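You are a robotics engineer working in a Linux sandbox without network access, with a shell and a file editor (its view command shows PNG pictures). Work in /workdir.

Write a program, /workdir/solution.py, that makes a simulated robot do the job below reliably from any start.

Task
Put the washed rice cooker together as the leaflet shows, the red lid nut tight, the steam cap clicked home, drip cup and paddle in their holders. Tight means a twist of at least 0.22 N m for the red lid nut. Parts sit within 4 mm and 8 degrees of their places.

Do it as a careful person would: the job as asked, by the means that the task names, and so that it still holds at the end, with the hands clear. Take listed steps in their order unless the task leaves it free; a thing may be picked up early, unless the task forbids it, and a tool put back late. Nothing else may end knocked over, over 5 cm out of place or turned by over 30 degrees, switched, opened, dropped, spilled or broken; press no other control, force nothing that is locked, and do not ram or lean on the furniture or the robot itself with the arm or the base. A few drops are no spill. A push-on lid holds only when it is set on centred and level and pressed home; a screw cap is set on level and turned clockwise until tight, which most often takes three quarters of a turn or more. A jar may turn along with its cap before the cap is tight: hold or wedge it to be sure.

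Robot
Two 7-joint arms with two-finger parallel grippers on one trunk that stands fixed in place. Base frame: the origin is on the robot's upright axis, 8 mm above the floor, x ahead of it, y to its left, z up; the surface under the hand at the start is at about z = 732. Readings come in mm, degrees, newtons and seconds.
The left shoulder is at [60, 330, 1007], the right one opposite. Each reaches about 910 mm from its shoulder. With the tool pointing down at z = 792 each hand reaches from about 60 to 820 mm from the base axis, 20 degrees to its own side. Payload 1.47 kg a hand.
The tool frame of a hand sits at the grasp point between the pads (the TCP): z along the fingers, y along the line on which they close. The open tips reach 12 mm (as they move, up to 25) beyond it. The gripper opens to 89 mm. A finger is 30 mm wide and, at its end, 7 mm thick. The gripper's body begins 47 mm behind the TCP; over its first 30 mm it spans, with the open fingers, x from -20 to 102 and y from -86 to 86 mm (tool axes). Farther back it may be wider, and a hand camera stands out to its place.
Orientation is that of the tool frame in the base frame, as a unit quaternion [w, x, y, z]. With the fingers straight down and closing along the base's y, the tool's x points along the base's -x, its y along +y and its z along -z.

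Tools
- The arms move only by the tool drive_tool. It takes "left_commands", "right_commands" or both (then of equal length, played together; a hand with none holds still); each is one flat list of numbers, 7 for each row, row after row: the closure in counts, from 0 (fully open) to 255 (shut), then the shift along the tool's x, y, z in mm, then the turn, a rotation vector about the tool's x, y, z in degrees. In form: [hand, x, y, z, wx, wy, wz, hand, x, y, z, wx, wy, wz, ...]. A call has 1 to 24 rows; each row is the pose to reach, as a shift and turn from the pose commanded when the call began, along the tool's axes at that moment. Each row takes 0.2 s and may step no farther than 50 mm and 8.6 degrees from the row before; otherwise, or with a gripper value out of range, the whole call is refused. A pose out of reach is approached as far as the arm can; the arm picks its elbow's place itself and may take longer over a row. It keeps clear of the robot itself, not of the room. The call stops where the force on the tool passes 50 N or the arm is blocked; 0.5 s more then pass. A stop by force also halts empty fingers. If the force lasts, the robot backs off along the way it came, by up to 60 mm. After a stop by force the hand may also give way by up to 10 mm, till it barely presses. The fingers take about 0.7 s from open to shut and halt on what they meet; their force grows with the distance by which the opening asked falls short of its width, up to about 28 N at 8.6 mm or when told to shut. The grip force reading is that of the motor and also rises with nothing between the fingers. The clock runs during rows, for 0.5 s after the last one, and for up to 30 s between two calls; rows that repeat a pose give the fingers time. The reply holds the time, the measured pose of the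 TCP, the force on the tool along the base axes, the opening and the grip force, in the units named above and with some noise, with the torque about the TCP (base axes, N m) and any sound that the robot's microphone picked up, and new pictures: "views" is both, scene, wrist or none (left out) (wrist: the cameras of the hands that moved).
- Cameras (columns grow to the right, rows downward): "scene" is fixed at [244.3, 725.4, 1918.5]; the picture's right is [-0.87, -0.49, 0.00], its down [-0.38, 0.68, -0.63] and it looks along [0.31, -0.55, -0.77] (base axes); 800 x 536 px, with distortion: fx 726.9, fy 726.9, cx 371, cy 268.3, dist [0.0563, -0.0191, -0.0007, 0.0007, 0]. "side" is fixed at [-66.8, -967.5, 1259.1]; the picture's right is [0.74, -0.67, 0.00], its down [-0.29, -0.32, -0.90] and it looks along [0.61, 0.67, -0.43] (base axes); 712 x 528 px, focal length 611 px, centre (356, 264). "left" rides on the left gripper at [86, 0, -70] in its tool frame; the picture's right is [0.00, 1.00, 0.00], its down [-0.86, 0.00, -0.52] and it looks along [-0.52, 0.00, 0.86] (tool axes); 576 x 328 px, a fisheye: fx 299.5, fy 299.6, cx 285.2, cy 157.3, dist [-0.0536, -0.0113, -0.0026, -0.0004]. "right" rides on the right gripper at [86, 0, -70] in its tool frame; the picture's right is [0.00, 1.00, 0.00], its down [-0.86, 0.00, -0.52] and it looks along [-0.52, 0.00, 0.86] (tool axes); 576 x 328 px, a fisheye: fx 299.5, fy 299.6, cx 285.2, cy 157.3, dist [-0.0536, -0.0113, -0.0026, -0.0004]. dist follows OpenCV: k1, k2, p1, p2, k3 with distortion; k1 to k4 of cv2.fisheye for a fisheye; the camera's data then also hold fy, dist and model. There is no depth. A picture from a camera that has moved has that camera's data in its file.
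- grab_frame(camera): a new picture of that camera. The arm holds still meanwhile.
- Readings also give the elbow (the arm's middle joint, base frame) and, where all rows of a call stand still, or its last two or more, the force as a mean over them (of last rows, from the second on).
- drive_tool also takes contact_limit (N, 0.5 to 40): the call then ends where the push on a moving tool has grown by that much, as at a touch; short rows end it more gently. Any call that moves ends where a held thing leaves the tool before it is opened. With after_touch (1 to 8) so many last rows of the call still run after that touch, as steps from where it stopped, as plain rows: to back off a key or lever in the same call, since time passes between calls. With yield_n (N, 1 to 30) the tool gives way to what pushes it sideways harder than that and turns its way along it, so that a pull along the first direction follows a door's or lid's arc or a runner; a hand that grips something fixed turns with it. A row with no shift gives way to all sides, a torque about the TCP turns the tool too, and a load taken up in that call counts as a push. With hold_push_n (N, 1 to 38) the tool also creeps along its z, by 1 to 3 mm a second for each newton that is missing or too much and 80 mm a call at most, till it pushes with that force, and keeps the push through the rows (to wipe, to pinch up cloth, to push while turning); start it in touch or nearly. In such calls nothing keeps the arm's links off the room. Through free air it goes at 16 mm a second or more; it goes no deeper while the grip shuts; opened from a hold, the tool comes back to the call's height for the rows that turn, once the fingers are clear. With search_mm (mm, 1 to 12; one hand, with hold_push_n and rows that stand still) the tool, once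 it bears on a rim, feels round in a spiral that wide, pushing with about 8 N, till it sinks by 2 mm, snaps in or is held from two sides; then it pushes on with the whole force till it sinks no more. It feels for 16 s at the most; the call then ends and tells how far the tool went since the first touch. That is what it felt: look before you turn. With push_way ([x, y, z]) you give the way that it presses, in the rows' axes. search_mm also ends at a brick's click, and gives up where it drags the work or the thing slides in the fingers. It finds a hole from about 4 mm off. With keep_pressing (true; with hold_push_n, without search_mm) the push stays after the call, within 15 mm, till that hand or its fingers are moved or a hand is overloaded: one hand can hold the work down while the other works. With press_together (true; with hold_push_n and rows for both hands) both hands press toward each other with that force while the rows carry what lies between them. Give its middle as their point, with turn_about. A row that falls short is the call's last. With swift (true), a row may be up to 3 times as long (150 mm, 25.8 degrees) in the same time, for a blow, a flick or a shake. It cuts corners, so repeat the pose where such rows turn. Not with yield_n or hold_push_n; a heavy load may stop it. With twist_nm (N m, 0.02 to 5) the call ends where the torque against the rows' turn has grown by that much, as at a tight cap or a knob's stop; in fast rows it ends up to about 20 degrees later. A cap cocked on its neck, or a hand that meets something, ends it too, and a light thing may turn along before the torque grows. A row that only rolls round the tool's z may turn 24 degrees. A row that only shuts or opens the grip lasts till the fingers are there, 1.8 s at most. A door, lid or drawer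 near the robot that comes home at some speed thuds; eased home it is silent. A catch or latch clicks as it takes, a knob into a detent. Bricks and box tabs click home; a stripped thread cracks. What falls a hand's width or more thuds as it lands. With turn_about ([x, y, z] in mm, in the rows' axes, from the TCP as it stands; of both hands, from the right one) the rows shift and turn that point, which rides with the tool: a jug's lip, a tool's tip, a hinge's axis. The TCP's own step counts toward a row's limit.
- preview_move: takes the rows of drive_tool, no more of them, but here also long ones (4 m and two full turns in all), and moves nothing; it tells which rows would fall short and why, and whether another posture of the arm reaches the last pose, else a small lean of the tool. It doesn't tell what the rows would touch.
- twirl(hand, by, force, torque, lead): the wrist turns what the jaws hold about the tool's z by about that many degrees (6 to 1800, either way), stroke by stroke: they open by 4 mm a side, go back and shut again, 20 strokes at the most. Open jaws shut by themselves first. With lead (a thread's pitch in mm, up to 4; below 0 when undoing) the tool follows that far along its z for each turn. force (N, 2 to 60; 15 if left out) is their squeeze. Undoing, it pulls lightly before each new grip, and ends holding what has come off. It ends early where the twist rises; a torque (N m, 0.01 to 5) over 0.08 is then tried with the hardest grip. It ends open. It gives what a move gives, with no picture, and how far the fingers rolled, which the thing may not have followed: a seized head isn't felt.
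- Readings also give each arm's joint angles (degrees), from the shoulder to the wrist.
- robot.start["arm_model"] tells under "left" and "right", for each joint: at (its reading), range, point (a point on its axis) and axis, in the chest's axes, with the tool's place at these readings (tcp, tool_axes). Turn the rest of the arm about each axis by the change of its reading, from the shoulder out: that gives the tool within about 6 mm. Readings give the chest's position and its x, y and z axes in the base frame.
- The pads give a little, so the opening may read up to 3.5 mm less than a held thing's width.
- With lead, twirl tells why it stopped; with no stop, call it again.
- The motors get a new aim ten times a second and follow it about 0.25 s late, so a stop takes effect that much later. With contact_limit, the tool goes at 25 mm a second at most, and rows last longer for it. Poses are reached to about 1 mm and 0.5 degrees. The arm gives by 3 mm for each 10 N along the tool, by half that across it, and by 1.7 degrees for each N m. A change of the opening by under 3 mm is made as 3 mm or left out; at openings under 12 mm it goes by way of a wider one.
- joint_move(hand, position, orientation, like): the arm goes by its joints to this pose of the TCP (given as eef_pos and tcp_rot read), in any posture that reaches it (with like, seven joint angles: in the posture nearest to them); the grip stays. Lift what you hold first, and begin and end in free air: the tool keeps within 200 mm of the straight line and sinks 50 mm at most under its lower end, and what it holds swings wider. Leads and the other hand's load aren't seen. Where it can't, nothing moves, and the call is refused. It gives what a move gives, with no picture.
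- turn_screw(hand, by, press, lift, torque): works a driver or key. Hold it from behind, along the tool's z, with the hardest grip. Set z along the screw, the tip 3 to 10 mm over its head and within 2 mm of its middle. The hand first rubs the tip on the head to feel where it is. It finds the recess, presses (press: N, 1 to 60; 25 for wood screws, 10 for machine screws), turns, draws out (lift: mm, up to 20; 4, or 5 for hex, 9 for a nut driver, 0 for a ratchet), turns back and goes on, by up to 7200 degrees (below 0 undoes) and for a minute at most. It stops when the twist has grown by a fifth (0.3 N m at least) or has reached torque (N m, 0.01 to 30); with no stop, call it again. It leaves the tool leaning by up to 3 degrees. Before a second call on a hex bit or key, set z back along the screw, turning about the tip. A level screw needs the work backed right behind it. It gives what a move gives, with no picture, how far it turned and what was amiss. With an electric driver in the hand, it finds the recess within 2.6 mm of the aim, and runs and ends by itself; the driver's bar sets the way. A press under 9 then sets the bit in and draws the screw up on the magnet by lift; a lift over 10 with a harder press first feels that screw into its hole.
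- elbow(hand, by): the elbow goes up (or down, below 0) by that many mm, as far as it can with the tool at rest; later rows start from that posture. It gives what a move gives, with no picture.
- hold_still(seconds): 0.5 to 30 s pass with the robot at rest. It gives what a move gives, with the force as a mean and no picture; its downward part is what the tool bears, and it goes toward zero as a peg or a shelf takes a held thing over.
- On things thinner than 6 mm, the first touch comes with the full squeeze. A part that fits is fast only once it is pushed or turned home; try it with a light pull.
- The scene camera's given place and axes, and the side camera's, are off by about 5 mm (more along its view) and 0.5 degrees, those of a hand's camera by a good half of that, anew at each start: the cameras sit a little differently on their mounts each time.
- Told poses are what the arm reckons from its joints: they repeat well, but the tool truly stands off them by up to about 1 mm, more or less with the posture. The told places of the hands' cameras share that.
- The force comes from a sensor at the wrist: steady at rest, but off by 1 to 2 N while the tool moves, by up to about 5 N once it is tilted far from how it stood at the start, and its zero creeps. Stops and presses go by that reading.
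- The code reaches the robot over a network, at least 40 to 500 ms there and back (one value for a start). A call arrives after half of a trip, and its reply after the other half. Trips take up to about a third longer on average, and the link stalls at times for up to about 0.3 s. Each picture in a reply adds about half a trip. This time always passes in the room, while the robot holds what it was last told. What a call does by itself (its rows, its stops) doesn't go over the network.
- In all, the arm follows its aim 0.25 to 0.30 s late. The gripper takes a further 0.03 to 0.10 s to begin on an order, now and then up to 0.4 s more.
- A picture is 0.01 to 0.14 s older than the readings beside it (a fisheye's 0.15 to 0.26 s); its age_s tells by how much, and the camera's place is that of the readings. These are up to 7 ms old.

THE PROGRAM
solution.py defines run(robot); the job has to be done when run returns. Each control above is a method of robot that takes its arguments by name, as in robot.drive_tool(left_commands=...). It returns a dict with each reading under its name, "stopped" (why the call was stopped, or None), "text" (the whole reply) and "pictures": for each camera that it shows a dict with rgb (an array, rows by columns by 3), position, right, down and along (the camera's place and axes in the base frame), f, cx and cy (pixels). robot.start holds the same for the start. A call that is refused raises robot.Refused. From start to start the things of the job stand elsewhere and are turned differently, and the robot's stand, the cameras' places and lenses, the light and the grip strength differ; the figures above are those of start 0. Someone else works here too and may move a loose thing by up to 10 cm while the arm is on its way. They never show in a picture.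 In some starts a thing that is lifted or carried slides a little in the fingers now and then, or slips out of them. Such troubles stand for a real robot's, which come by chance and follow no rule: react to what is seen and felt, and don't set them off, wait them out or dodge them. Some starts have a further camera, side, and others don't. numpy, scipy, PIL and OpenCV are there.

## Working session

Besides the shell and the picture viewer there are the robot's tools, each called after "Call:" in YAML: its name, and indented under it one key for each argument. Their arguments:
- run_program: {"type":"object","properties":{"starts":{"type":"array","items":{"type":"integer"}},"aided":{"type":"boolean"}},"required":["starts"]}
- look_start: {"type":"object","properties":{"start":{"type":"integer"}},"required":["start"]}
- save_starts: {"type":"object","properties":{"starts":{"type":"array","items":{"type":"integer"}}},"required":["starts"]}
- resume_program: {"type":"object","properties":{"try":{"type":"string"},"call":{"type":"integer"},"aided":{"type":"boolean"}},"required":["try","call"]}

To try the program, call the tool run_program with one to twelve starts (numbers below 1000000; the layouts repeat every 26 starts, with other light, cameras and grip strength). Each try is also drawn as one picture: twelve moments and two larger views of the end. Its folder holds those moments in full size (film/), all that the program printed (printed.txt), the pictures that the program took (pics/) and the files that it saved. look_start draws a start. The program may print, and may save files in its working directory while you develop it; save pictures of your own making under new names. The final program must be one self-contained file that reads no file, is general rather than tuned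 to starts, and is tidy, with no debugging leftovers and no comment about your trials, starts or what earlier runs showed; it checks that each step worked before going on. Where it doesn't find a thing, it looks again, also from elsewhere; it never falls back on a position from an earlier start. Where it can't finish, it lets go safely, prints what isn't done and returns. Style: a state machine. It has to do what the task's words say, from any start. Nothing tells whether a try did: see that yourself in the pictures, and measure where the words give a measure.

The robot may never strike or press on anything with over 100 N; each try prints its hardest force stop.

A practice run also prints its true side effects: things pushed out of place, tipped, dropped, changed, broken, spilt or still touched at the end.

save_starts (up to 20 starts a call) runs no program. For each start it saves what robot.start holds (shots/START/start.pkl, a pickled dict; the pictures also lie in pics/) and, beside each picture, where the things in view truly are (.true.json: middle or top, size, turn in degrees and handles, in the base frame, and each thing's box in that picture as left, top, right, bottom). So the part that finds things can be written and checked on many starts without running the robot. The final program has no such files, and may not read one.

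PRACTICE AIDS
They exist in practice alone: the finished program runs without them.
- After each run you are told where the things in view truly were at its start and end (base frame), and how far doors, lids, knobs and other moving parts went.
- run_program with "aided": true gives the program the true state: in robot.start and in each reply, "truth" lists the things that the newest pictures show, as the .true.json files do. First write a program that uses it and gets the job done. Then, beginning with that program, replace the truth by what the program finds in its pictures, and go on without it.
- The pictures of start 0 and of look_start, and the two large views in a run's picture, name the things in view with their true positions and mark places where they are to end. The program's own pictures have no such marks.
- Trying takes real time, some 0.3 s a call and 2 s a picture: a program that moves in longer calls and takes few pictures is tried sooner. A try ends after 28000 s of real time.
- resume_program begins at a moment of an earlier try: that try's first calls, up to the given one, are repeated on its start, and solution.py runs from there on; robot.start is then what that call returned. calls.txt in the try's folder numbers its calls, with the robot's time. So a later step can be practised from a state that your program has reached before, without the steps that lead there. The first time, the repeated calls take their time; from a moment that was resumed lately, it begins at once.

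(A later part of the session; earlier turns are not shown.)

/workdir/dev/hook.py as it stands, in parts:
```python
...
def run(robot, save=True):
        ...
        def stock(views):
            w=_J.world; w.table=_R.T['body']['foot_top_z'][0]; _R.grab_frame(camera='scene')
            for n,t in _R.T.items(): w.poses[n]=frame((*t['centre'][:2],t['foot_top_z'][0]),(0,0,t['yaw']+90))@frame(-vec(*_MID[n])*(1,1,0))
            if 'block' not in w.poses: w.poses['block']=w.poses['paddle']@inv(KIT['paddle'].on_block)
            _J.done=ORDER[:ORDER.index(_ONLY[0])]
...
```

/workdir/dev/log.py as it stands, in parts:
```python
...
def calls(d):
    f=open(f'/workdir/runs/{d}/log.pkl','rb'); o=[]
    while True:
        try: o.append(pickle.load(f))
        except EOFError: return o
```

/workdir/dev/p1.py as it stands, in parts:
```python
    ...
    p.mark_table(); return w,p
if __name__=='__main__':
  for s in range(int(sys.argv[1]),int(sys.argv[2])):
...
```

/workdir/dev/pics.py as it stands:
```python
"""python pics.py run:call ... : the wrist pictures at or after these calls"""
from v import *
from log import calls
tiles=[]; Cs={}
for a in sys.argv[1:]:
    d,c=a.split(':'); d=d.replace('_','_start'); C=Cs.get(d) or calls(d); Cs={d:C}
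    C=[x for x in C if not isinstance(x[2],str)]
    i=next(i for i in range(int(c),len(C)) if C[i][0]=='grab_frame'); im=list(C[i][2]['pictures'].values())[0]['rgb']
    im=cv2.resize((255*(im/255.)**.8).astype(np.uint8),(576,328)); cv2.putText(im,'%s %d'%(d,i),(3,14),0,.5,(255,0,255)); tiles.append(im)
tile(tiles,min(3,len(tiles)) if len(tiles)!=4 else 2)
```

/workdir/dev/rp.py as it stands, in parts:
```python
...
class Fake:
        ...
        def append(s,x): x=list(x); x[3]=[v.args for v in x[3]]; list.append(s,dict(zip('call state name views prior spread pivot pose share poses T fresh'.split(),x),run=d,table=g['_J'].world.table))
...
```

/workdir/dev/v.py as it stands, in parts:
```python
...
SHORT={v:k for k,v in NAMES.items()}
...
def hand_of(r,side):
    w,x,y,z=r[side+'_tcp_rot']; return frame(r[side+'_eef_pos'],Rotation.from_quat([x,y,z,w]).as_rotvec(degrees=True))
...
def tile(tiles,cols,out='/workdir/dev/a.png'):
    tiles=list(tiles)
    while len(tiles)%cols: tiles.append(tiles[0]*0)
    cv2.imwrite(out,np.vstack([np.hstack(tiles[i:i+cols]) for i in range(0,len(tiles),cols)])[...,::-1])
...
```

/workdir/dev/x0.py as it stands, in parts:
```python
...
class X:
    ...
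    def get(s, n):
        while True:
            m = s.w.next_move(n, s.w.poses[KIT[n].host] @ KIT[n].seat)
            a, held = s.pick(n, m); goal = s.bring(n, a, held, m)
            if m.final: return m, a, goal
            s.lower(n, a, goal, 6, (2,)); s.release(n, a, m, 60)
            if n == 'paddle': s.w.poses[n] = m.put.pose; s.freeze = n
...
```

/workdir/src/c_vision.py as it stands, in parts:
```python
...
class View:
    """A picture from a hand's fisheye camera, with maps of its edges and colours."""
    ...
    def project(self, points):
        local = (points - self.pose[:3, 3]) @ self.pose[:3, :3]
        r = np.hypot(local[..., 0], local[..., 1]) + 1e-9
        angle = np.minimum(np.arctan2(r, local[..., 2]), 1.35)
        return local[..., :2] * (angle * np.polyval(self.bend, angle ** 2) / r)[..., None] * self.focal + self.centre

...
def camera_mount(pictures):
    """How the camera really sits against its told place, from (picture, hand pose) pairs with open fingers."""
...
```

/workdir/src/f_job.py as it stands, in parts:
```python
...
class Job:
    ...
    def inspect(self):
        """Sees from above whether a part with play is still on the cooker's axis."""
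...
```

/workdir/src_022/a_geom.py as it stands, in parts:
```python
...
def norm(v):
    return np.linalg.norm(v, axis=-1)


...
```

```bash
cd /workdir; ls runs/023_start13 runs/023_start13/pics | head -150 | tr '\n' ' '; grep -n -A70 "cap slipped" runs/023_start13/printed.txt | cut -c1-200 | head -120
```

```text
runs/023_start13: calls.txt film film.png log.pkl pics printed.txt solution.py  runs/023_start13/pics: 000_left.json 000_left.png 000_right.json 000_right.png 000_scene.json 000_scene.png 000_side.json 000_side.png 004_left.json 004_left.png 007_left.json 007_left.png 011_left.json 011_left.png 015_left.json 015_left.png 019_right.json 019_right.png 022_right.json 022_right.png 026_right.json 026_right.png 030_right.json 030_right.png 035_left.json 035_left.png 054_left.json 054_left.png 057_left.json 057_left.png 075_left.json 075_left.png 080_right.json 080_right.png 099_right.json 099_right.png 115_right.json 115_right.png 121_right.json 121_right.png 134_right.json 134_right.png 144_right.json 144_right.png 148_right.json 148_right.png 152_right.json 152_right.png 170_right.json 170_right.png 173_right.json 173_right.png 188_right.json 188_right.png 200_right.json 200_right.png 205_right.json 205_right.png 219_right.json 219_right.png 228_right.json 228_right.png 233_right.json 233_right.png 253_right.json 253_right.png 261_right.json 261_right.png 275_right.json 275_right.png 340_right.json 340_right.png 344_right.json 344_right.png 366_right.json 366_right.png 369_right.json 369_right.png 372_right.json 372_right.png 378_left.json 378_left.png 381_left.json 381_left.png 385_right.json 385_right.png 390_right.json 390_right.png 394_right.json 394_right.png 398_right.json 398_right.png 403_right.json 403_right.png 406_right.json 406_right.png 409_right.json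 409_right.png 414_right.json 414_right.png 417_right.json 417_right.png 421_right.json 421_right.png 424_right.json 424_right.png 427_right.json 427_right.png 431_right.json 431_right.png 435_right.json 435_right.png 438_right.json 438_right.png 442_right.json 442_right.png 446_right.json 446_right.png 449_right.json 449_right.png 452_right.json 452_right.png 456_right.json 456_right.png 475_right.json 475_right.png 491_right.json 491_right.png 500_right.json 500_right.png 518_left.json 518_left.png 539_left.json 539_left.png 542_left.json 542_left.png 545_left.json 545_left.png 550_left.json 550_left.png 396:Trouble: the steam cap slipped out of the fingers
397-== recover ['cap'] call 314 t 556 cpu 18
398-      .315 r [106.  -0.  -0.   0.  -0.  -0.   0.]  [ 480.  -200.1  838.7] F [ 0.5  0.5 -0.1] T-0.07 w 51.8 
399-      .316 r [106.   -7.   42.9 -11.6  -0.   -0.    0. ]  [ 480.2 -200.1  884.2] F [ 0.2  0.4 -0.2] T-0.05 w 51.8 
400-== search ['cap'] call 316 t 559 cpu 18
401-      .317 r J [ 14 -15   0 135   0  38   0]  [ 521.4 -219.3  999.6] F [ 0.5  0.  -0.3] T0.01 w 51.8 
402-      .318 r [ 0.  0. -0.  0. -0. -0.  0.]  [ 521.3 -219.4  999.3] F [ 0.4 -0.1 -0.5] T0.02 w 89.0 
403-      .321 r J [ -27  -18   -1  149   64   65 -124]  [ 445.8 -337.6  959.6] F [ 0.3 -0.2 -0.4] T0.07 w 89.0 
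404-      .324 r J [ 51 -18   4 149 -63  64 124]  [ 399.9 -147.5  958.8] F [0.2 0.  0. ] T-0.02 w 89.0 
405-   track seen_at cap 0.01 d [-0.3 -0.  -0.1] [ 0. -0. -0.] err [133.6  94.7 152.5] yaw 0.0 tilt 0.0/45 | prior err [133.9  94.8 152.6] yaw 0.0 tilt 0.0/45
406-   track seen_at cap 0.16 d [ 1.1 -2.3 -0.9] [ 0.  0. -0.] err [ -6.1 641.8   8.5] yaw -0.0 tilt 0.0/45 | prior err [ -6.1 644.3   9.4] yaw -0.0 tilt 0.0/45
407-   find cap 0.55 err [ 3.   2.1 -1.7] yaw 0.0 tilt 0.0/45
408-   find cap 0.66 err [ 0.7 -0.2  2.9] yaw 0.0 tilt 47.5/45
409-   find cap 0.57 err [110.7   7.5   4.6] yaw -0.0 tilt 90.0/45
410-   find cap 0.50 err [119.3  18.4  -0.8] yaw 0.0 tilt 180.0/45
411-   find cap 0.18 err [ 76.1 151.9 162.3] yaw 0.0 tilt 0.0/45
412-   find cap 0.27 err [ 83.1  59.3 163.7] yaw 0.0 tilt 47.5/45
413-   find cap 0.38 err [ 69.3  60.9 166.7] yaw -0.0 tilt 90.0/45
414-   find cap 0.22 err [106.9  67.2 161.6] yaw 0.0 tilt 180.0/45
415-   find cap 0.96 err [147.7 274.3  34.5] yaw -0.0 tilt 44.5/45 propped
416-      .327 r J [-20 -39   0 139   0  60  -1]  [ 399.8 -460.2 1079.8] F [ 0.1 -0.2 -0.1] T0.02 w 89.0 
417-      .328 l J [  13   35    3   95   74   46 -114]  [677.9  32.1 892.9] F [-1.4 -0.3 -0.5] T0.16 w 25.9 
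418-      .329 l [ 0.  0. -0.  0. -0. -0. -0.]  [677.9  33.1 892.9] F [-1.2 -0.2 -0.8] T0.14 w 89.0 
419-      .332 l J [ 30  38   1 128   1 -54  -1]  [607.3   4.3 870.8] F [ 1.   0.8 -0.5] T-0.17 w 89.0 
420-      .335 l J [-21 -39   0 138   0  60  -1]  [ 399.9  459.8 1080.3] F [-0.3  0.3  0.1] T-0.03 w 89.0 
421-      .336 r J [23 27  1 84 -1 47  0]  [692.6 -52.4 993.3] F [ 0.1  0.1 -0.1] T0.01 w 89.0 
422-   find cap 0.67 err [114.8 266.6  -1.1] yaw 0.0 tilt 0.0/45
423-   find cap 0.48 err [110.4 274.1   1.3] yaw -0.0 tilt 47.5/45
424-   find cap 0.58 err [122.7 275.5   5.8] yaw 0.0 tilt 90.0/45
425-   find cap 0.59 err [110.5 275.2  -1.3] yaw 0.0 tilt 180.0/45
426-   find cap 0.93 err [126.  240.7  19.5] yaw -0.0 tilt 98.1/45 propped
427-== plan ['cap'] call 338 t 616 cpu 45
428-Trouble: no grip found for the steam cap
429-== recover ['cap'] call 338 t 616 cpu 55
430-      .339 r [  0.   16.9   0.  -41.7  -0.    0.   -0. ]  [ 692.5  -51.5 1036.8] F [ 0.3  0.  -0.2] T0.02 w 89.0 
431-== search ['cap'] call 339 t 641 cpu 55
432-      .340 r J [21 20  0 93  0 45  0]  [674.8 -94.1 999.4] F [ 0.1 -0.1  0. ] T0.03 w 89.0 
433-      .343 r J [  -8    7    4  117   67   56 -111]  [ 615.2 -221.7 1000. ] F [ 0.1 -0.3  0.5] T0.06 w 89.0 
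434-      .344 r J [  -8   10    4  119   70   54 -117]  [ 615.1 -221.7  959.5] F [ 0.7 -0.2  0.3] T0.14 w 89.0 
435-      .347 r J [ -8   2   3 109  60  64 -98]  [ 614.6 -221.4 1100.3] F [ 0.  -0.3  0.5] T0.05 w 89.0 
436-      .348 r J [ 46  11   0 118 -70  55 116]  [545.1 -38.6 959.5] F [ 0.1 -0.1 -0.2] T0.00 w 89.0 
437-   track follow body 0.77 d [ 0.1 -0.  -0.3] [-0.   0.   0.1] err [ 0.9 -0.5  0.2] yaw 0.2 tilt 0.0/0 | prior err [ 0.7 -0.5  0.6] yaw 0.1 tilt 0.0/0
438-   track seen_at cap 0.12 d [ 0.5 -0.1  0.1] [-0.  0.  0.] err [134.4  94.7 152.7] yaw 0.0 tilt 0.0/45 | prior err [133.9  94.8 152.6] yaw 0.0 tilt 0.0/45
439-   track seen_at cap 0.20 d [ 2.1 -2.  -0.9] [ 0.  0. -0.] err [ -5.1 641.6   8.5] yaw -0.0 tilt 0.0/45 | prior err [ -6.1 644.3   9.4] yaw -0.0 tilt 0.0/45
440-   find cap 0.51 err [ 4.5 -1.9 -0.5] yaw 0.0 tilt 0.0/45
441-   find cap 0.63 err [  3.4 -11.9   1.1] yaw 0.0 tilt 47.5/45
442-   find cap 0.64 err [234.1 116.6   5.3] yaw 0.0 tilt 90.0/45
443-   find cap 0.44 err [  4.3 -12.7  -0.6] yaw 0.0 tilt 180.0/45
444-   find cap 0.21 err [ 80.3 157.7 160.8] yaw 0.0 tilt 0.0/45
445-   find cap 0.35 err [ 75.8 138.9 161.8] yaw -0.0 tilt 47.5/45
446-   find cap 0.52 err [ 73.9 139.8 165.4] yaw -0.0 tilt 90.0/45
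447-   find cap 0.12 err [138.4  85.7 162.1] yaw 0.0 tilt 180.0/45
448-   find cap 0.70 err [176.5 223.4 166.7] yaw 0.0 tilt 92.7/45 propped
449-      .351 r J [10 37  0 68  0 54  0]  [ 781.1 -205.7  998.8] F [ 0.1 -0.1  0. ] T0.01 w 89.0 
450-      .352 r J [10 38  0 73  0 48  0]  [ 780.4 -205.7  960.4] F [ 0.7 -0.2 -0.1] T0.03 w 89.0 
451-      .355 r J [10 40  0 57  0 61  0]  [ 790.9 -204.4 1028.2] F [0.5 0.  0.1] T0.02 w 89.0 
452-      .358 r J [ -15   21    3  101   66   54 -107]  [ 703.6 -321.1  987.4] F [ 0.4 -0.4  0. ] T0.12 w 89.0 
453-   find cap 0.24 err [231.7  91.4  -0.8] yaw 0.0 tilt 0.0/45
454-   find cap 0.34 err [231.6 101.    1.1] yaw 0.0 tilt 47.5/45
455-   find cap 0.46 err [230.1  83.1   5.9] yaw 0.0 tilt 90.0/45
456-   find cap 0.36 err [230.4  91.8  -0.5] yaw 0.0 tilt 180.0/45
457-   find cap 0.88 err [207.2 113.5  11.3] yaw -0.0 tilt 100.6/45 propped
458-== plan ['cap'] call 360 t 694 cpu 90
459-Trouble: no grip found for the steam cap
460-== recover ['cap'] call 360 t 694 cpu 101
461-      .361 r [  0.   36.9   0.  -25.8  -0.    0.    0. ]  [ 703.7 -321.2 1032.8] F [0.2 0.  0. ] T0.06 w 89.0 
462-== search ['cap'] call 361 t 721 cpu 101
463-      .362 r J [10 28  0 81  0 49  0]  [ 745.4 -204.7  999. ] F [ 0.6 -0.1  0.2] T0.03 w 89.0 
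464-      .365 r J [ -15   16    2  111   70   54 -114]  [ 662.6 -319.8  959.1] F [ 0.8 -0.2  0. ] T0.13 w 89.0 
465-      .368 r J [ 16   6  -6 116   2  20  -1]  [ 674.  -217.5 1029.9] F [ 0.3  0.3 -0.2] T0.00 w 89.0 
466-      .369 r J [ 10   9   0 120   0  14   0]  [ 673.9 -217.4  990.1] F [0.1 0.1 0.2] T0.00 w 89.0 
```

```bash
cd /workdir/dev; cat v.py log.py; python pics.py 023_13:319 023_13:322 023_13:325 023_13:330 023_13:333 023_13:337
```

```text
import sys,time,pickle,glob,os; sys.path.insert(0,'/workdir/dev')
exec(''.join(open('/workdir/src/'+f).read() for f in('a_geom.py','b_kit.py','d_arm.py','c_vision.py')))
from lay import things,NAMES
np.set_printoptions(precision=2,suppress=True,linewidth=200)
SHORT={v:k for k,v in NAMES.items()}
OFF={'body':(8.5,-2.5,0),'plate':(-9.5,0,0)}
def tpose(n,t): return frame((*t['centre'][:2],t['foot_top_z'][0]),(0,0,t['yaw']+90))@frame(OFF.get(n,(0,0,0)))
def hand_of(r,side):
    w,x,y,z=r[side+'_tcp_rot']; return frame(r[side+'_eef_pos'],Rotation.from_quat([x,y,z,w]).as_rotvec(degrees=True))
def raw(f):
    r=pickle.load(open(f,'rb')); side=list(r['pictures'])[0]
    if 'hand' not in r: r['hand']=hand_of(r,side); r['width']=r[side+'_width']
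    r['side']=side; r['pic']=r['pictures'][side]; r['name']=f.split('/')[-2][1:3]+'_'+f.split('start')[-1].replace('/',':')[:-4]; return r
def load(*dirs):
    R=[raw(f) for d in dirs for f in sorted(glob.glob(f'/workdir/runs/{d}/*.pkl'))]; M={}; V=[]
    for side in('left','right'):
        P=[(r['pic'],r['hand']) for r in R if r['side']==side and r['width']>88.5]
        if P: M[side],sh=camera_mount(P[::max(1,len(P)//8)])
    for r in R:
        v=View(r['pic'],r['hand'],r['width'],M[r['side']]); v.rgb=r['pic']['rgb']; v.name=r['name']; v.r=r
        v.T={SHORT[t['name']]:t for t in r.get('truth',[]) if t['name'] in SHORT}; v.P={n:tpose(n,t) for n,t in v.T.items()}; V.append(v)
    return V
def tile(tiles,cols,out='/workdir/dev/a.png'):
    tiles=list(tiles)
    while len(tiles)%cols: tiles.append(tiles[0]*0)
    cv2.imwrite(out,np.vstack([np.hstack(tiles[i:i+cols]) for i in range(0,len(tiles),cols)])[...,::-1])
def zoom(v,pts,size=380,text='',gamma=.7):
    uv=v.project(pts); ok=v.lookup(v.clear,uv)>0; u=uv[ok] if ok.any() else uv
    lo,hi=u.min(0),u.max(0);c=(lo+hi)/2;k=size/((hi-lo).max()+24)
    A=np.array([[k,0,size/2-k*c[0]],[0,k,size/2-k*c[1]]])
    im=cv2.warpAffine((255*(v.rgb/255.)**gamma).astype(np.uint8),A,(size,size),flags=cv2.INTER_CUBIC)
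    for p in u@A[:,:2].T+A[:,2]:
        if abs(p).max()<5000: cv2.circle(im,(int(p[0]*16),int(p[1]*16)),18,(255,255,0),-1,cv2.LINE_AA,4)
    cv2.putText(im,getattr(v,'name','')+' '+text,(3,14),0,.45,(255,0,255)); return im
import pickle
def calls(d):
    f=open(f'/workdir/runs/{d}/log.pkl','rb'); o=[]
    while True:
        try: o.append(pickle.load(f))
        except EOFError: return o
```

View /workdir/dev/a.png

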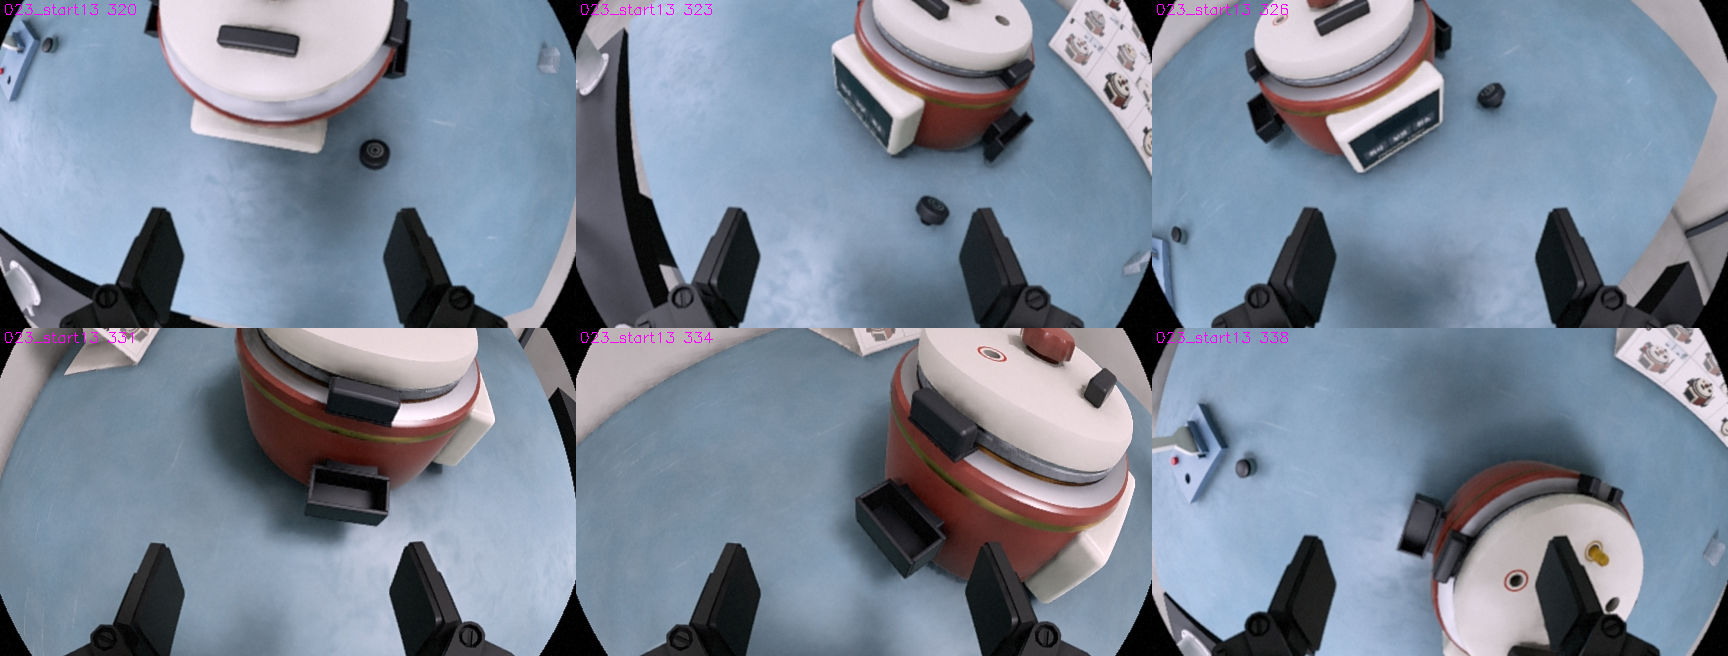

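```bash
cd /workdir/dev; cat > crops.py <<'E'
"""python crops.py run name from to: zoomed crops round the true place of a part"""
from v import *
from log import calls
def views_of(d,a=0,b=10**6):
    C=[x for x in calls(d) if not isinstance(x[2],str)]; out=[]; P={'left':[],'right':[]}; M={}
    for i,(k,kw,r) in enumerate(C):
        if k=='grab_frame' and kw['camera'] in P:
            s=kw['camera']; h=C[i-1][2]
            if len(P[s])<4:
                P[s].append((r['pictures'][s],hand_of(h,s)))
                if len(P[s])==4: M[s]=camera_mount(P[s])[0]
            elif a<=i<=b:
                v=View(r['pictures'][s],hand_of(h,s),h[s+'_width'],M[s]); v.rgb=r['pictures'][s]['rgb']; v.name=str(i); v.T={SHORT[t['name']]:t for t in r.get('truth',[]) if t['name'] in SHORT}; out.append(v)
    return out
if __name__=='__main__':
    tiles=[]
    for a in sys.argv[1:]:
        d,n,f,t=a.split(':'); V=[v for v in views_of(d.replace('_','_start'),int(f),int(t)) if n in v.T]
        V.sort(key=lambda v:norm(v.pose[:3,3]-v.T[n]['centre']))
        for v in V[:6]:
            c=np.array(v.T[n]['centre']); u=v.project(c); k=260/(70*300/norm(c-v.pose[:3,3]))
            im=cv2.warpAffine((255*(v.rgb/255.)**.65).astype(np.uint8),np.array([[k,0,130-k*u[0]],[0,k,130-k*u[1]]]),(260,260),flags=cv2.INTER_CUBIC)
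            cv2.putText(im,'%s t%d d%d'%(v.name,v.T[n]['tilt'],norm(c-v.pose[:3,3])),(3,14),0,.45,(255,0,255)); tiles.append(im)
        print(v.T[n])
    tile(tiles,6)
E
python crops.py 023_14:nut:220:330 023_14:nut:330:540 023_13:pin:535:580 023_13:weight:610:680 023_13:cap:316:480
```

```text
{'name': 'red lid nut', 'centre': [611.0, -149.0, 766.0], 'size': [41.0, 41.0, 24.0], 'yaw': -122.0, 'tilt': 90, 'foot_top_z': [745.0, 787.0]}
{'name': 'red lid nut', 'centre': [504.0, 201.0, 766.0], 'size': [41.0, 41.0, 24.0], 'yaw': 60.0, 'tilt': 90, 'foot_top_z': [742.0, 791.0]}
{'name': 'red float pin', 'centre': [673.0, -124.0, 899.0], 'size': [14.0, 14.0, 30.0], 'yaw': 63.0, 'tilt': 0, 'foot_top_z': [884.0, 914.0]}
{'name': 'pressure weight', 'centre': [408.0, -67.0, 753.0], 'size': [26.0, 26.0, 26.0], 'yaw': 150.0, 'tilt': 90, 'foot_top_z': [736.0, 769.0]}
{'name': 'black steam cap', 'centre': [546.0, -323.0, 753.0], 'size': [38.0, 37.0, 26.0], 'yaw': -64.0, 'tilt': 45, 'foot_top_z': [731.0, 776.0]}
```

View /workdir/dev/a.png

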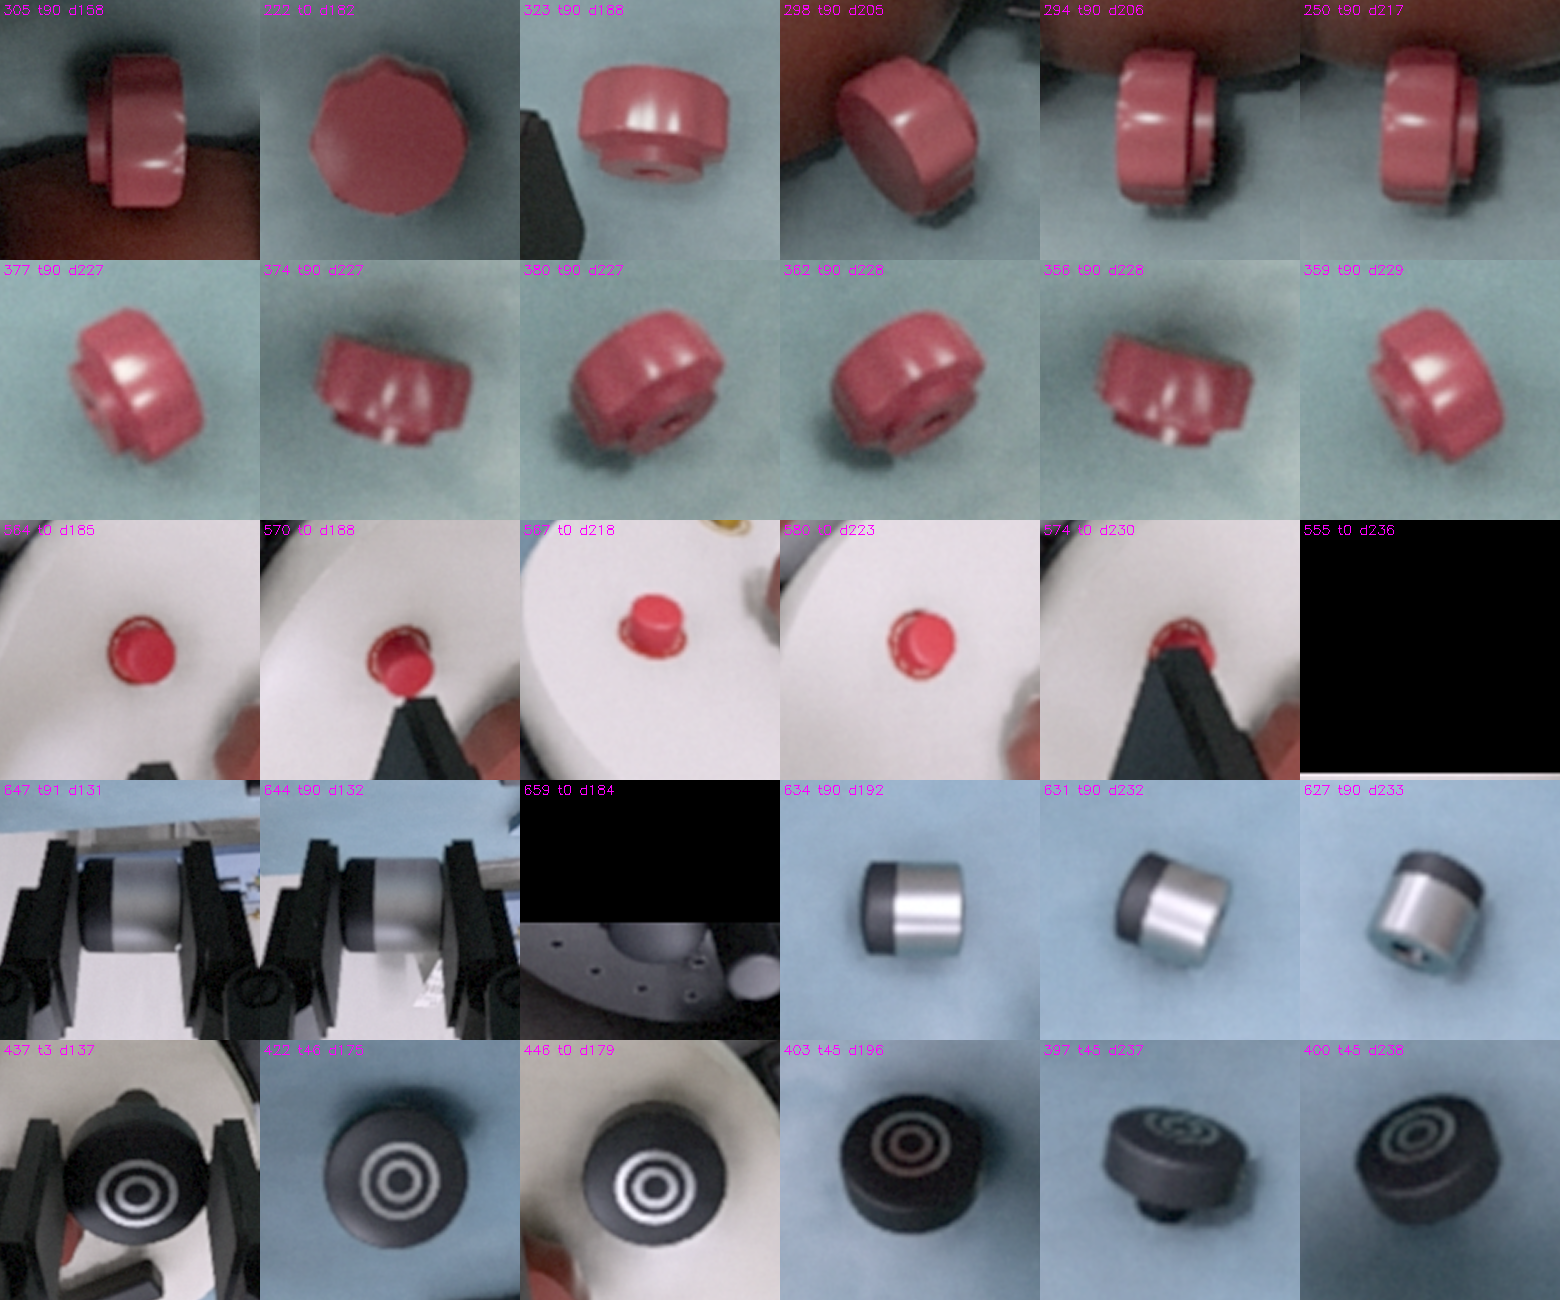

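```bash
cd /workdir/runs; ls -d 0* | cut -c1-3 | uniq -c | tr '\n' ' '; echo; for d in 01[0-9]_* 02[0-2]_*; do grep -H -B3 "slipped out" $d/printed.txt | grep -v "^--" | cut -c1-190; done | head -70; grep -h "thud" 01[0-9]_*/printed.txt 02[0-2]_*/printed.txt | wc -l
```

```text
      1 003       1 004       2 006       1 007       2 008       1 009       1 010       1 011       1 012       3 013       2 014      12 016       2 017       1 018       1 019       4 020       1 021      12 022       2 023 
022_start12/printed.txt-== put_back ['pot'] call 258 t 417 cpu 20
022_start12/printed.txt-== carry ['pot'] call 258 t 417 cpu 20
022_start12/printed.txt-      .259 l [255.   32.   -0.1 -38.4  -0.   -0.    0. ]  [ 672.5  -68.7 1051.3] F [-0.4 -0.3  1. ] T0.03 w 0.0 stopped in row 11 (left hand): the held thing left the
022_start12/printed.txt:Trouble: the inner pot slipped out of the fingers
022_start3/printed.txt-      .94 r [255.   0.   0.   0.   0.   0.  -0.]  [ 489.8 -392.2  772.2] F [-0.3 -0.4 -0.1] T-0.01 w 19.6 
022_start3/printed.txt-== carry ['gasket'] call 94 t 174 cpu 14
022_start3/printed.txt-      .95 r [255.  -0.   0. -50.   0.   0.  -0.]  [ 490.1 -391.9  806.3] F [-0.1  0.  -0.5] T-0.01 w 0.0 stopped in row 9 (right hand): the held thing left the tool; t
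022_start3/printed.txt:Trouble: the sealing gasket slipped out of the fingers
5
```

```bash
cd /workdir/runs; for d in 01[0-9]_* 02[0-2]_*; do awk -v d=$d '/^== /{st=$0} /left the tool|left the$|thud/{print d, st, "|", substr($0,1,200)}' $d/printed.txt; done | cut -c1-260; cd ..; python dev/rep.py 022 | cut -c1-700
```

```text
017_start23 == carry ['pot'] call 33 t 56 cpu 12 |       .34 l J [ 16  46  -2  66 -31  46  54]  [813.9 198.  936.5] F [-0.9  1.  -9.2] T0.00 w 0.0 stopped (left hand): the held thing left the tool; the commanded pose 
017_start23 == carry ['pot'] call 33 t 56 cpu 12 | Trouble: the left arm was stopped on its way: stopped (left hand): the held thing left the tool; the commanded pose is now the measured one
017_start23 == carry ['pot'] call 59 t 90 cpu 13 |       .60 l J [ -4  48   2  57  17  50 -39]  [840.4 324.6 971.2] F [ 0.4 -0.1 -0.1] T0.00 w 0.0 stopped (left hand): the held thing left the tool; the commanded pose 
017_start23 == carry ['pot'] call 59 t 90 cpu 13 | Trouble: the left arm was stopped on its way: stopped (left hand): the held thing left the tool; the commanded pose is now the measured one
020_start19 == carry ['paddle'] call 470 t 792 cpu 21 |       .471 l [ 255.    42.9 -283.4    7.5   23.2   15.5   77.5]  [672.2  65.9 915.3] F [0.3 0.  0.7] T-0.01 w 0.0 stopped in row 14 (left hand): the held thing left the tool; the comma
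020_start19 == carry ['paddle'] call 470 t 792 cpu 21 | Trouble: the left arm was stopped on its way: stopped in row 14 (left hand): the held thing left the tool; the commanded pose is now the measured one
022_start0 == carry ['gasket'] call 94 t 170 cpu 20 |       .96 r [ 255.    -0.1   -0.  -200.2    0.2    0.1   -0.2]  [ 582.5 -363.   948.7] F [-0.1 -0.5  0. ] T-0.01 w 0.0 stopped in row 9 (right hand): the held thing left the tool; the comma heard: thu
022_start0 == carry ['gasket'] call 94 t 170 cpu 20 | Trouble: the right arm was stopped on its way: stopped in row 9 (right hand): the held thing left the tool; the commanded pose is now the measured one
022_start12 == carry ['pot'] call 258 t 417 cpu 20 |       .259 l [255.   32.   -0.1 -38.4  -0.   -0.    0. ]  [ 672.5  -68.7 1051.3] F [-0.4 -0.3  1. ] T0.03 w 0.0 stopped in row 11 (left hand): the held thing left the tool; the comma
022_start3 == carry ['gasket'] call 94 t 174 cpu 14 |       .95 r [255.  -0.   0. -50.   0.   0.  -0.]  [ 490.1 -391.9  806.3] F [-0.1  0.  -0.5] T-0.01 w 0.0 stopped in row 9 (right hand): the held thing left the tool; the comma
022_start4 == carry ['cap'] call 263 t 420 cpu 18 |       .265 r [ 255.   -48.6  287.8 -145.     1.9   -7.5   -5.4]  [719.9 -57.5 952.4] F [0.4 0.3 0.3] T0.00 w 0.0 stopped in row 20 (right hand): the held thing left the tool; the comm heard: thud
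022_start4 == carry ['cap'] call 263 t 420 cpu 18 | Trouble: the right arm was stopped on its way: stopped in row 20 (right hand): the held thing left the tool; the commanded pose is now the measured one
022_start7 == check ['paddle'] call 611 t 823 cpu 31 |       .614 r J [-25  31   3  82  59  94  62]  [ 643.6 -333.3 1032.5] F [-0.3  0.4  0.4] T-0.05 w 34.5  heard: thud
022_start8 == carry ['plate'] call 137 t 256 cpu 19 |       .139 r [255.   23.5  -0.2 -87.1   0.1  -0.    0.2]  [ 778.4 -466.   904. ] F [0.1 0.2 0.7] T0.01 w 0.0 stopped in row 6 (right hand): the held thing left the tool; the comma
022_start8 == carry ['plate'] call 137 t 256 cpu 19 | Trouble: the right arm was stopped on its way: stopped in row 6 (right hand): the held thing left the tool; the commanded pose is now the measured one
022_start8 == carry ['plate'] call 163 t 296 cpu 21 |       .165 r [255.   23.7  -0.2 -87.    0.2   0.    0.2]  [ 780.3 -464.9  917.6] F [ 0.4 -0.1 -0.1] T0.01 w 0.0 stopped in row 8 (right hand): the held thing left the tool; the comma heard: thud
022_start8 == carry ['plate'] call 163 t 296 cpu 21 | Trouble: the right arm was stopped on its way: stopped in row 8 (right hand): the held thing left the tool; the commanded pose is now the measured one
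022_start8 == release ['pin'] call 452 t 790 cpu 26 |       .453 l [175.   0.   0.  -0.   0.   0.  -0.]  [737.3 -67.5 930.7] F [ 0.1  0.6 -0.9] T-0.09 w 28.1  heard: thud
022_start0 |pot l40 |insert r15 |gasket r0 <<Trouble: the right arm was stopped on its way: stopped in row 9 (right hand): the held thing left the tool; th>> RECOVER SEARCH r0 |insert |plate r30 |lid r-15 (alig body 0.31 e1.5) |nut l40 |cap r30 |pin l30 |weight r15 |lid |paddle r-65 (appr paddle 0.62 e2.9) |cup r15 | END [] t765 paddle 5.8/6
022_start1 |pot l40 |insert r22 |gasket r15 |insert |plate r30 |lid r-15 (alig body 0.36 e0.8) |nut r12 |cap l45 (alig body 0.16 e43.4) (alig lid 0.14 e58.2) (alig body 0.10 e46.6) (alig lid 0.02 e62.9) (alig body 0.10 e51.6) (alig lid 0.12 e68.2) lower:78 (alig body 0.09 e54.6) (alig lid 0.07 e66.3) (alig body 0.07 e54.5) (alig lid 0.12 e66.3) (alig body 0.08 e53.9) (alig lid 0.05 e67.1) lower:71 (alig body 0.09 e56.5) (alig lid 0.05 e67.1) (alig body 0.07 e57.4) (alig lid 0.05 e67.3) (alig body 0.05 e57.0) (alig lid 0.05 e66.0) lower:69 (alig body 0.04 e57.2) (alig lid 0.07 e68.1) (alig body 0.08 e57.3) (alig lid 0.07 e67.0) (alig body 0.04 e58.8) (alig lid 0.05 e67.8) lower:16 (alig body 
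022_start10 |pot l40 |insert r8 |gasket r15 |insert |plate r30 |lid r0 |nut r25 |cap l45 (alig lid 0.51 e0.9) |pin l30 |weight r45 |lid |paddle l-35> (appr paddle 0.69 e5.9) r-65 lower:34 |cup r45> l30 (alig cup 0.80 e2.4) | END [] t884 paddle 4.9/3
022_start11 |pot l40 |insert r8 |gasket r0 |insert |plate r30 |lid r-15 (alig body 0.36 e1.4) |nut r12 |cap r30 (alig lid 0.72 e2.9) |pin r30 |weight r30 |lid |paddle r-65 lower:18 |cup r45> r10 lower:13 | END [] t711 paddle 5.3/4
022_start12 |pot l40 (alig pot 0.29 e26.1) lower:58 (alig pot 0.30 e25.8) lower:65 (alig pot 0.27 e26.4) lower:62 (alig pot 0.26 e26.4) lower:21 (alig pot 0.31 e25.7) <<Trouble: the inner pot does not go into its seat>> RECOVER PUT_BACK <<Trouble: the inner pot slipped out of the fingers>> RECOVER SEARCH <<Not found: inner pot>> <<Not done: inner pot, steaming insert, sealing gasket, pressure plate, lid shell, red lid nut, steam cap, float>> END ['pot'] t583 pot 62.6/34 insert 243.4/0 gasket 286.0/0 plate 308.7/0 lid 477.8/0 nut 417.4/0 cap 568.1/0 pin 517.5/0 weight 410.1/0 paddle 636.7/1 cup 577.6/0
022_start3 |pot l40 |insert r8 |gasket r0 <<Trouble: the sealing gasket slipped out of the fingers>> RECOVER SEARCH r0 |insert |plate r15 |lid r-15 (alig lid 0.19 e11.4) (alig body 0.36 e1.6) lower:59 (alig body 0.36 e1.6) |nut r12 |cap r30 |pin l45 |weight r30 lower:37 |lid |paddle l-35> <<Trouble: a pose is out of the left arm's reach>> RECOVER SEARCH <<Not found: rice paddle>> <<Not done: rice paddle, drip cup>> END ['paddle'] t981 pot 3.3/0 paddle 628.5/1 cup 553.2/0
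022_start4 |pot l50 |insert r8 |gasket r0 |insert |plate r15 |lid r-15 (alig body 0.31 e0.9) |nut r12 |cap r30 <<Trouble: the right arm was stopped on its way: stopped in row 20 (right hand): the held thing left the tool; t>> RECOVER SEARCH r0 (appr cap 0.29 e3.0) SEARCH r0 (appr cap 0.41 e1.8) <<Trouble: the fingers did not close on the steam cap>> RECOVER SEARCH r0 (appr cap 0.41 e1.7) <<Trouble: the fingers did not close on the steam cap>> RECOVER SEARCH r0 (appr cap 0.42 e1.4) <<Trouble: the fingers did not close on the steam cap>> RECOVER SEARCH r0 (appr cap 0.35 e2.0) SEARCH r0 (appr cap 0.42 e1.4) <<Trouble: the fingers did not close on the steam cap>> RECOVER SEARCH r0 (appr cap 0.40
022_start5 |pot l40 <<Trouble: the fingers did not close on the inner pot>> RECOVER SEARCH r40 (alig body 0.43 e1.0) |insert r8 |gasket r0 |insert |plate r15 |lid r-15 (alig body 0.36 e1.3) |nut r12 |cap r30 lower:42 (alig lid 0.66 e2.3) |pin l30 |weight r30 (alig lid 0.78 e3.2) lower:32 |lid |paddle l-35> (appr paddle 0.68 e2.6) r-65 lower:13 |cup r30> r15 lower:54 (alig cup 0.71 e3.1) lower:44 (alig cup 0.78 e2.8) lower:42 | END [] t1011 paddle 4.1/3
022_start6 |pot l40 (appr pot 0.94 e2.5) <<Trouble: the fingers did not close on the inner pot>> RECOVER SEARCH l40 (alig pot 0.61 e5.4) (alig body 0.73 e3.2) (alig pot 0.55 e5.4) (alig body 0.64 e3.3) lower:90 (alig body 0.75 e3.1) |insert r15 |gasket r0 |insert |plate r30 |lid r-15 (alig body 0.36 e0.7) |nut r12 |cap l30 |pin l30 (alig pin 0.83 e2.3) |weight l30 (alig weight 0.56 e13.7) lower:54 (alig weight 0.58 e13.6) lower:63 (alig weight 0.60 e13.9) lower:65 (alig weight 0.67 e13.8) (alig weight 0.58 e15.4) <<Trouble: the pressure weight does not go into its seat>> RECOVER PUT_BACK l30 (alig weight 0.85 e2.4) (alig weight 0.96 e2.6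) |lid r0 RECENTRE |paddle l-45> (appr paddle 0.67 e2.9
022_start7 |pot l40 <<Trouble: the fingers did not close on the inner pot>> RECOVER SEARCH l40 |insert r15 |gasket r0 |insert |plate r15 |lid r-15 (alig body 0.31 e0.7) |nut r0 |cap l45 (alig lid 0.44 e0.7) lower:13 |pin l30 |weight l45 |lid |paddle l-45> r-65 (alig paddle 0.22 e35.5) lower:64 (alig paddle 0.25 e40.7) lower:64 (alig paddle 0.30 e41.9) lower:66 (chec paddle 0.09 e24.4) (chec paddle 0.53 e108.1) |cup r10 lower:15 | END [] t884 pot 3.2/0 insert 3.2/0 gasket 3.2/0 plate 3.9/0 lid 4.1/0 nut 4.1/0 cap 5.3/0 pin 4.6/0 paddle 142.6/88
022_start8 |pot l40 |insert r15 <<Trouble: the fingers did not close on the steaming insert>> RECOVER SEARCH r8 |gasket r15 |insert |plate r15 <<Trouble: the right arm was stopped on its way: stopped in row 6 (right hand): the held thing left the tool; th>> RECOVER SEARCH r15 <<Trouble: the right arm was stopped on its way: stopped in row 8 (right hand): the held thing left the tool; th>> RECOVER SEARCH r15 |lid r-15 (alig lid 0.13 e14.9) (alig body 0.32 e1.5) lower:51 (alig body 0.36 e1.5) |nut r25 |cap r30 |pin l45 lower:14 (chec pin 0.93 e152.9) |weight l45 |lid |paddle l-35> (appr paddle 0.51 e0.9) r-65 lower:61 |cup r30> r15 lower:14 | END [] t1159 pot 3.0/0 insert 3.9/0 pin 205.4/83 pa
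022_start9 |pot <<Not found: drip cup>> <<Not done: inner pot, steaming insert, sealing gasket, pressure plate, lid shell, red lid nut, steam cap, float>> END ['pot'] t278 pot 333.6/0 insert 250.5/0 gasket 298.3/0 plate 326.5/0 lid 513.5/0 nut 408.2/0 cap 565.9/0 pin 508.8/0 weight 367.1/0 paddle 639.4/1 cup 593.2/0
```

```bash
cd /workdir/dev; cat ed.py; cp -r ../src ../src_023; python - <<'E'
import sys; sys.path.insert(0,'.')
from ed import *
import inspect; print(inspect.signature(sub), inspect.signature(meth))
E
```

```text
def sub(f,a,b):
    f='/workdir/'+(f if '/' in f else 'src/'+[x for x in __import__('os').listdir('/workdir/src') if x[0]==f][0])
    s=open(f).read(); assert s.count(a)==1,(f,a,s.count(a)); open(f,'w').write(s.replace(a,b))
def meth(f,name,new):
    """replace a method (4-space indented def) by new text"""
    import re
    f='/workdir/src/'+[x for x in __import__('os').listdir('/workdir/src') if x[0]==f][0]
    s=open(f).read(); m=re.findall(r'^    def %s\(.*\n(?:(?:        .*)?\n)*'%name,s,re.M); assert len(m)==1,(name,len(m))
    old=m[0].rstrip('\n')+'\n'; new=new.strip('\n')
    open(f,'w').write(s.replace(old,new+'\n') if new else s.replace(old+'\n',''))
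(f, a, b) (f, name, new)
```

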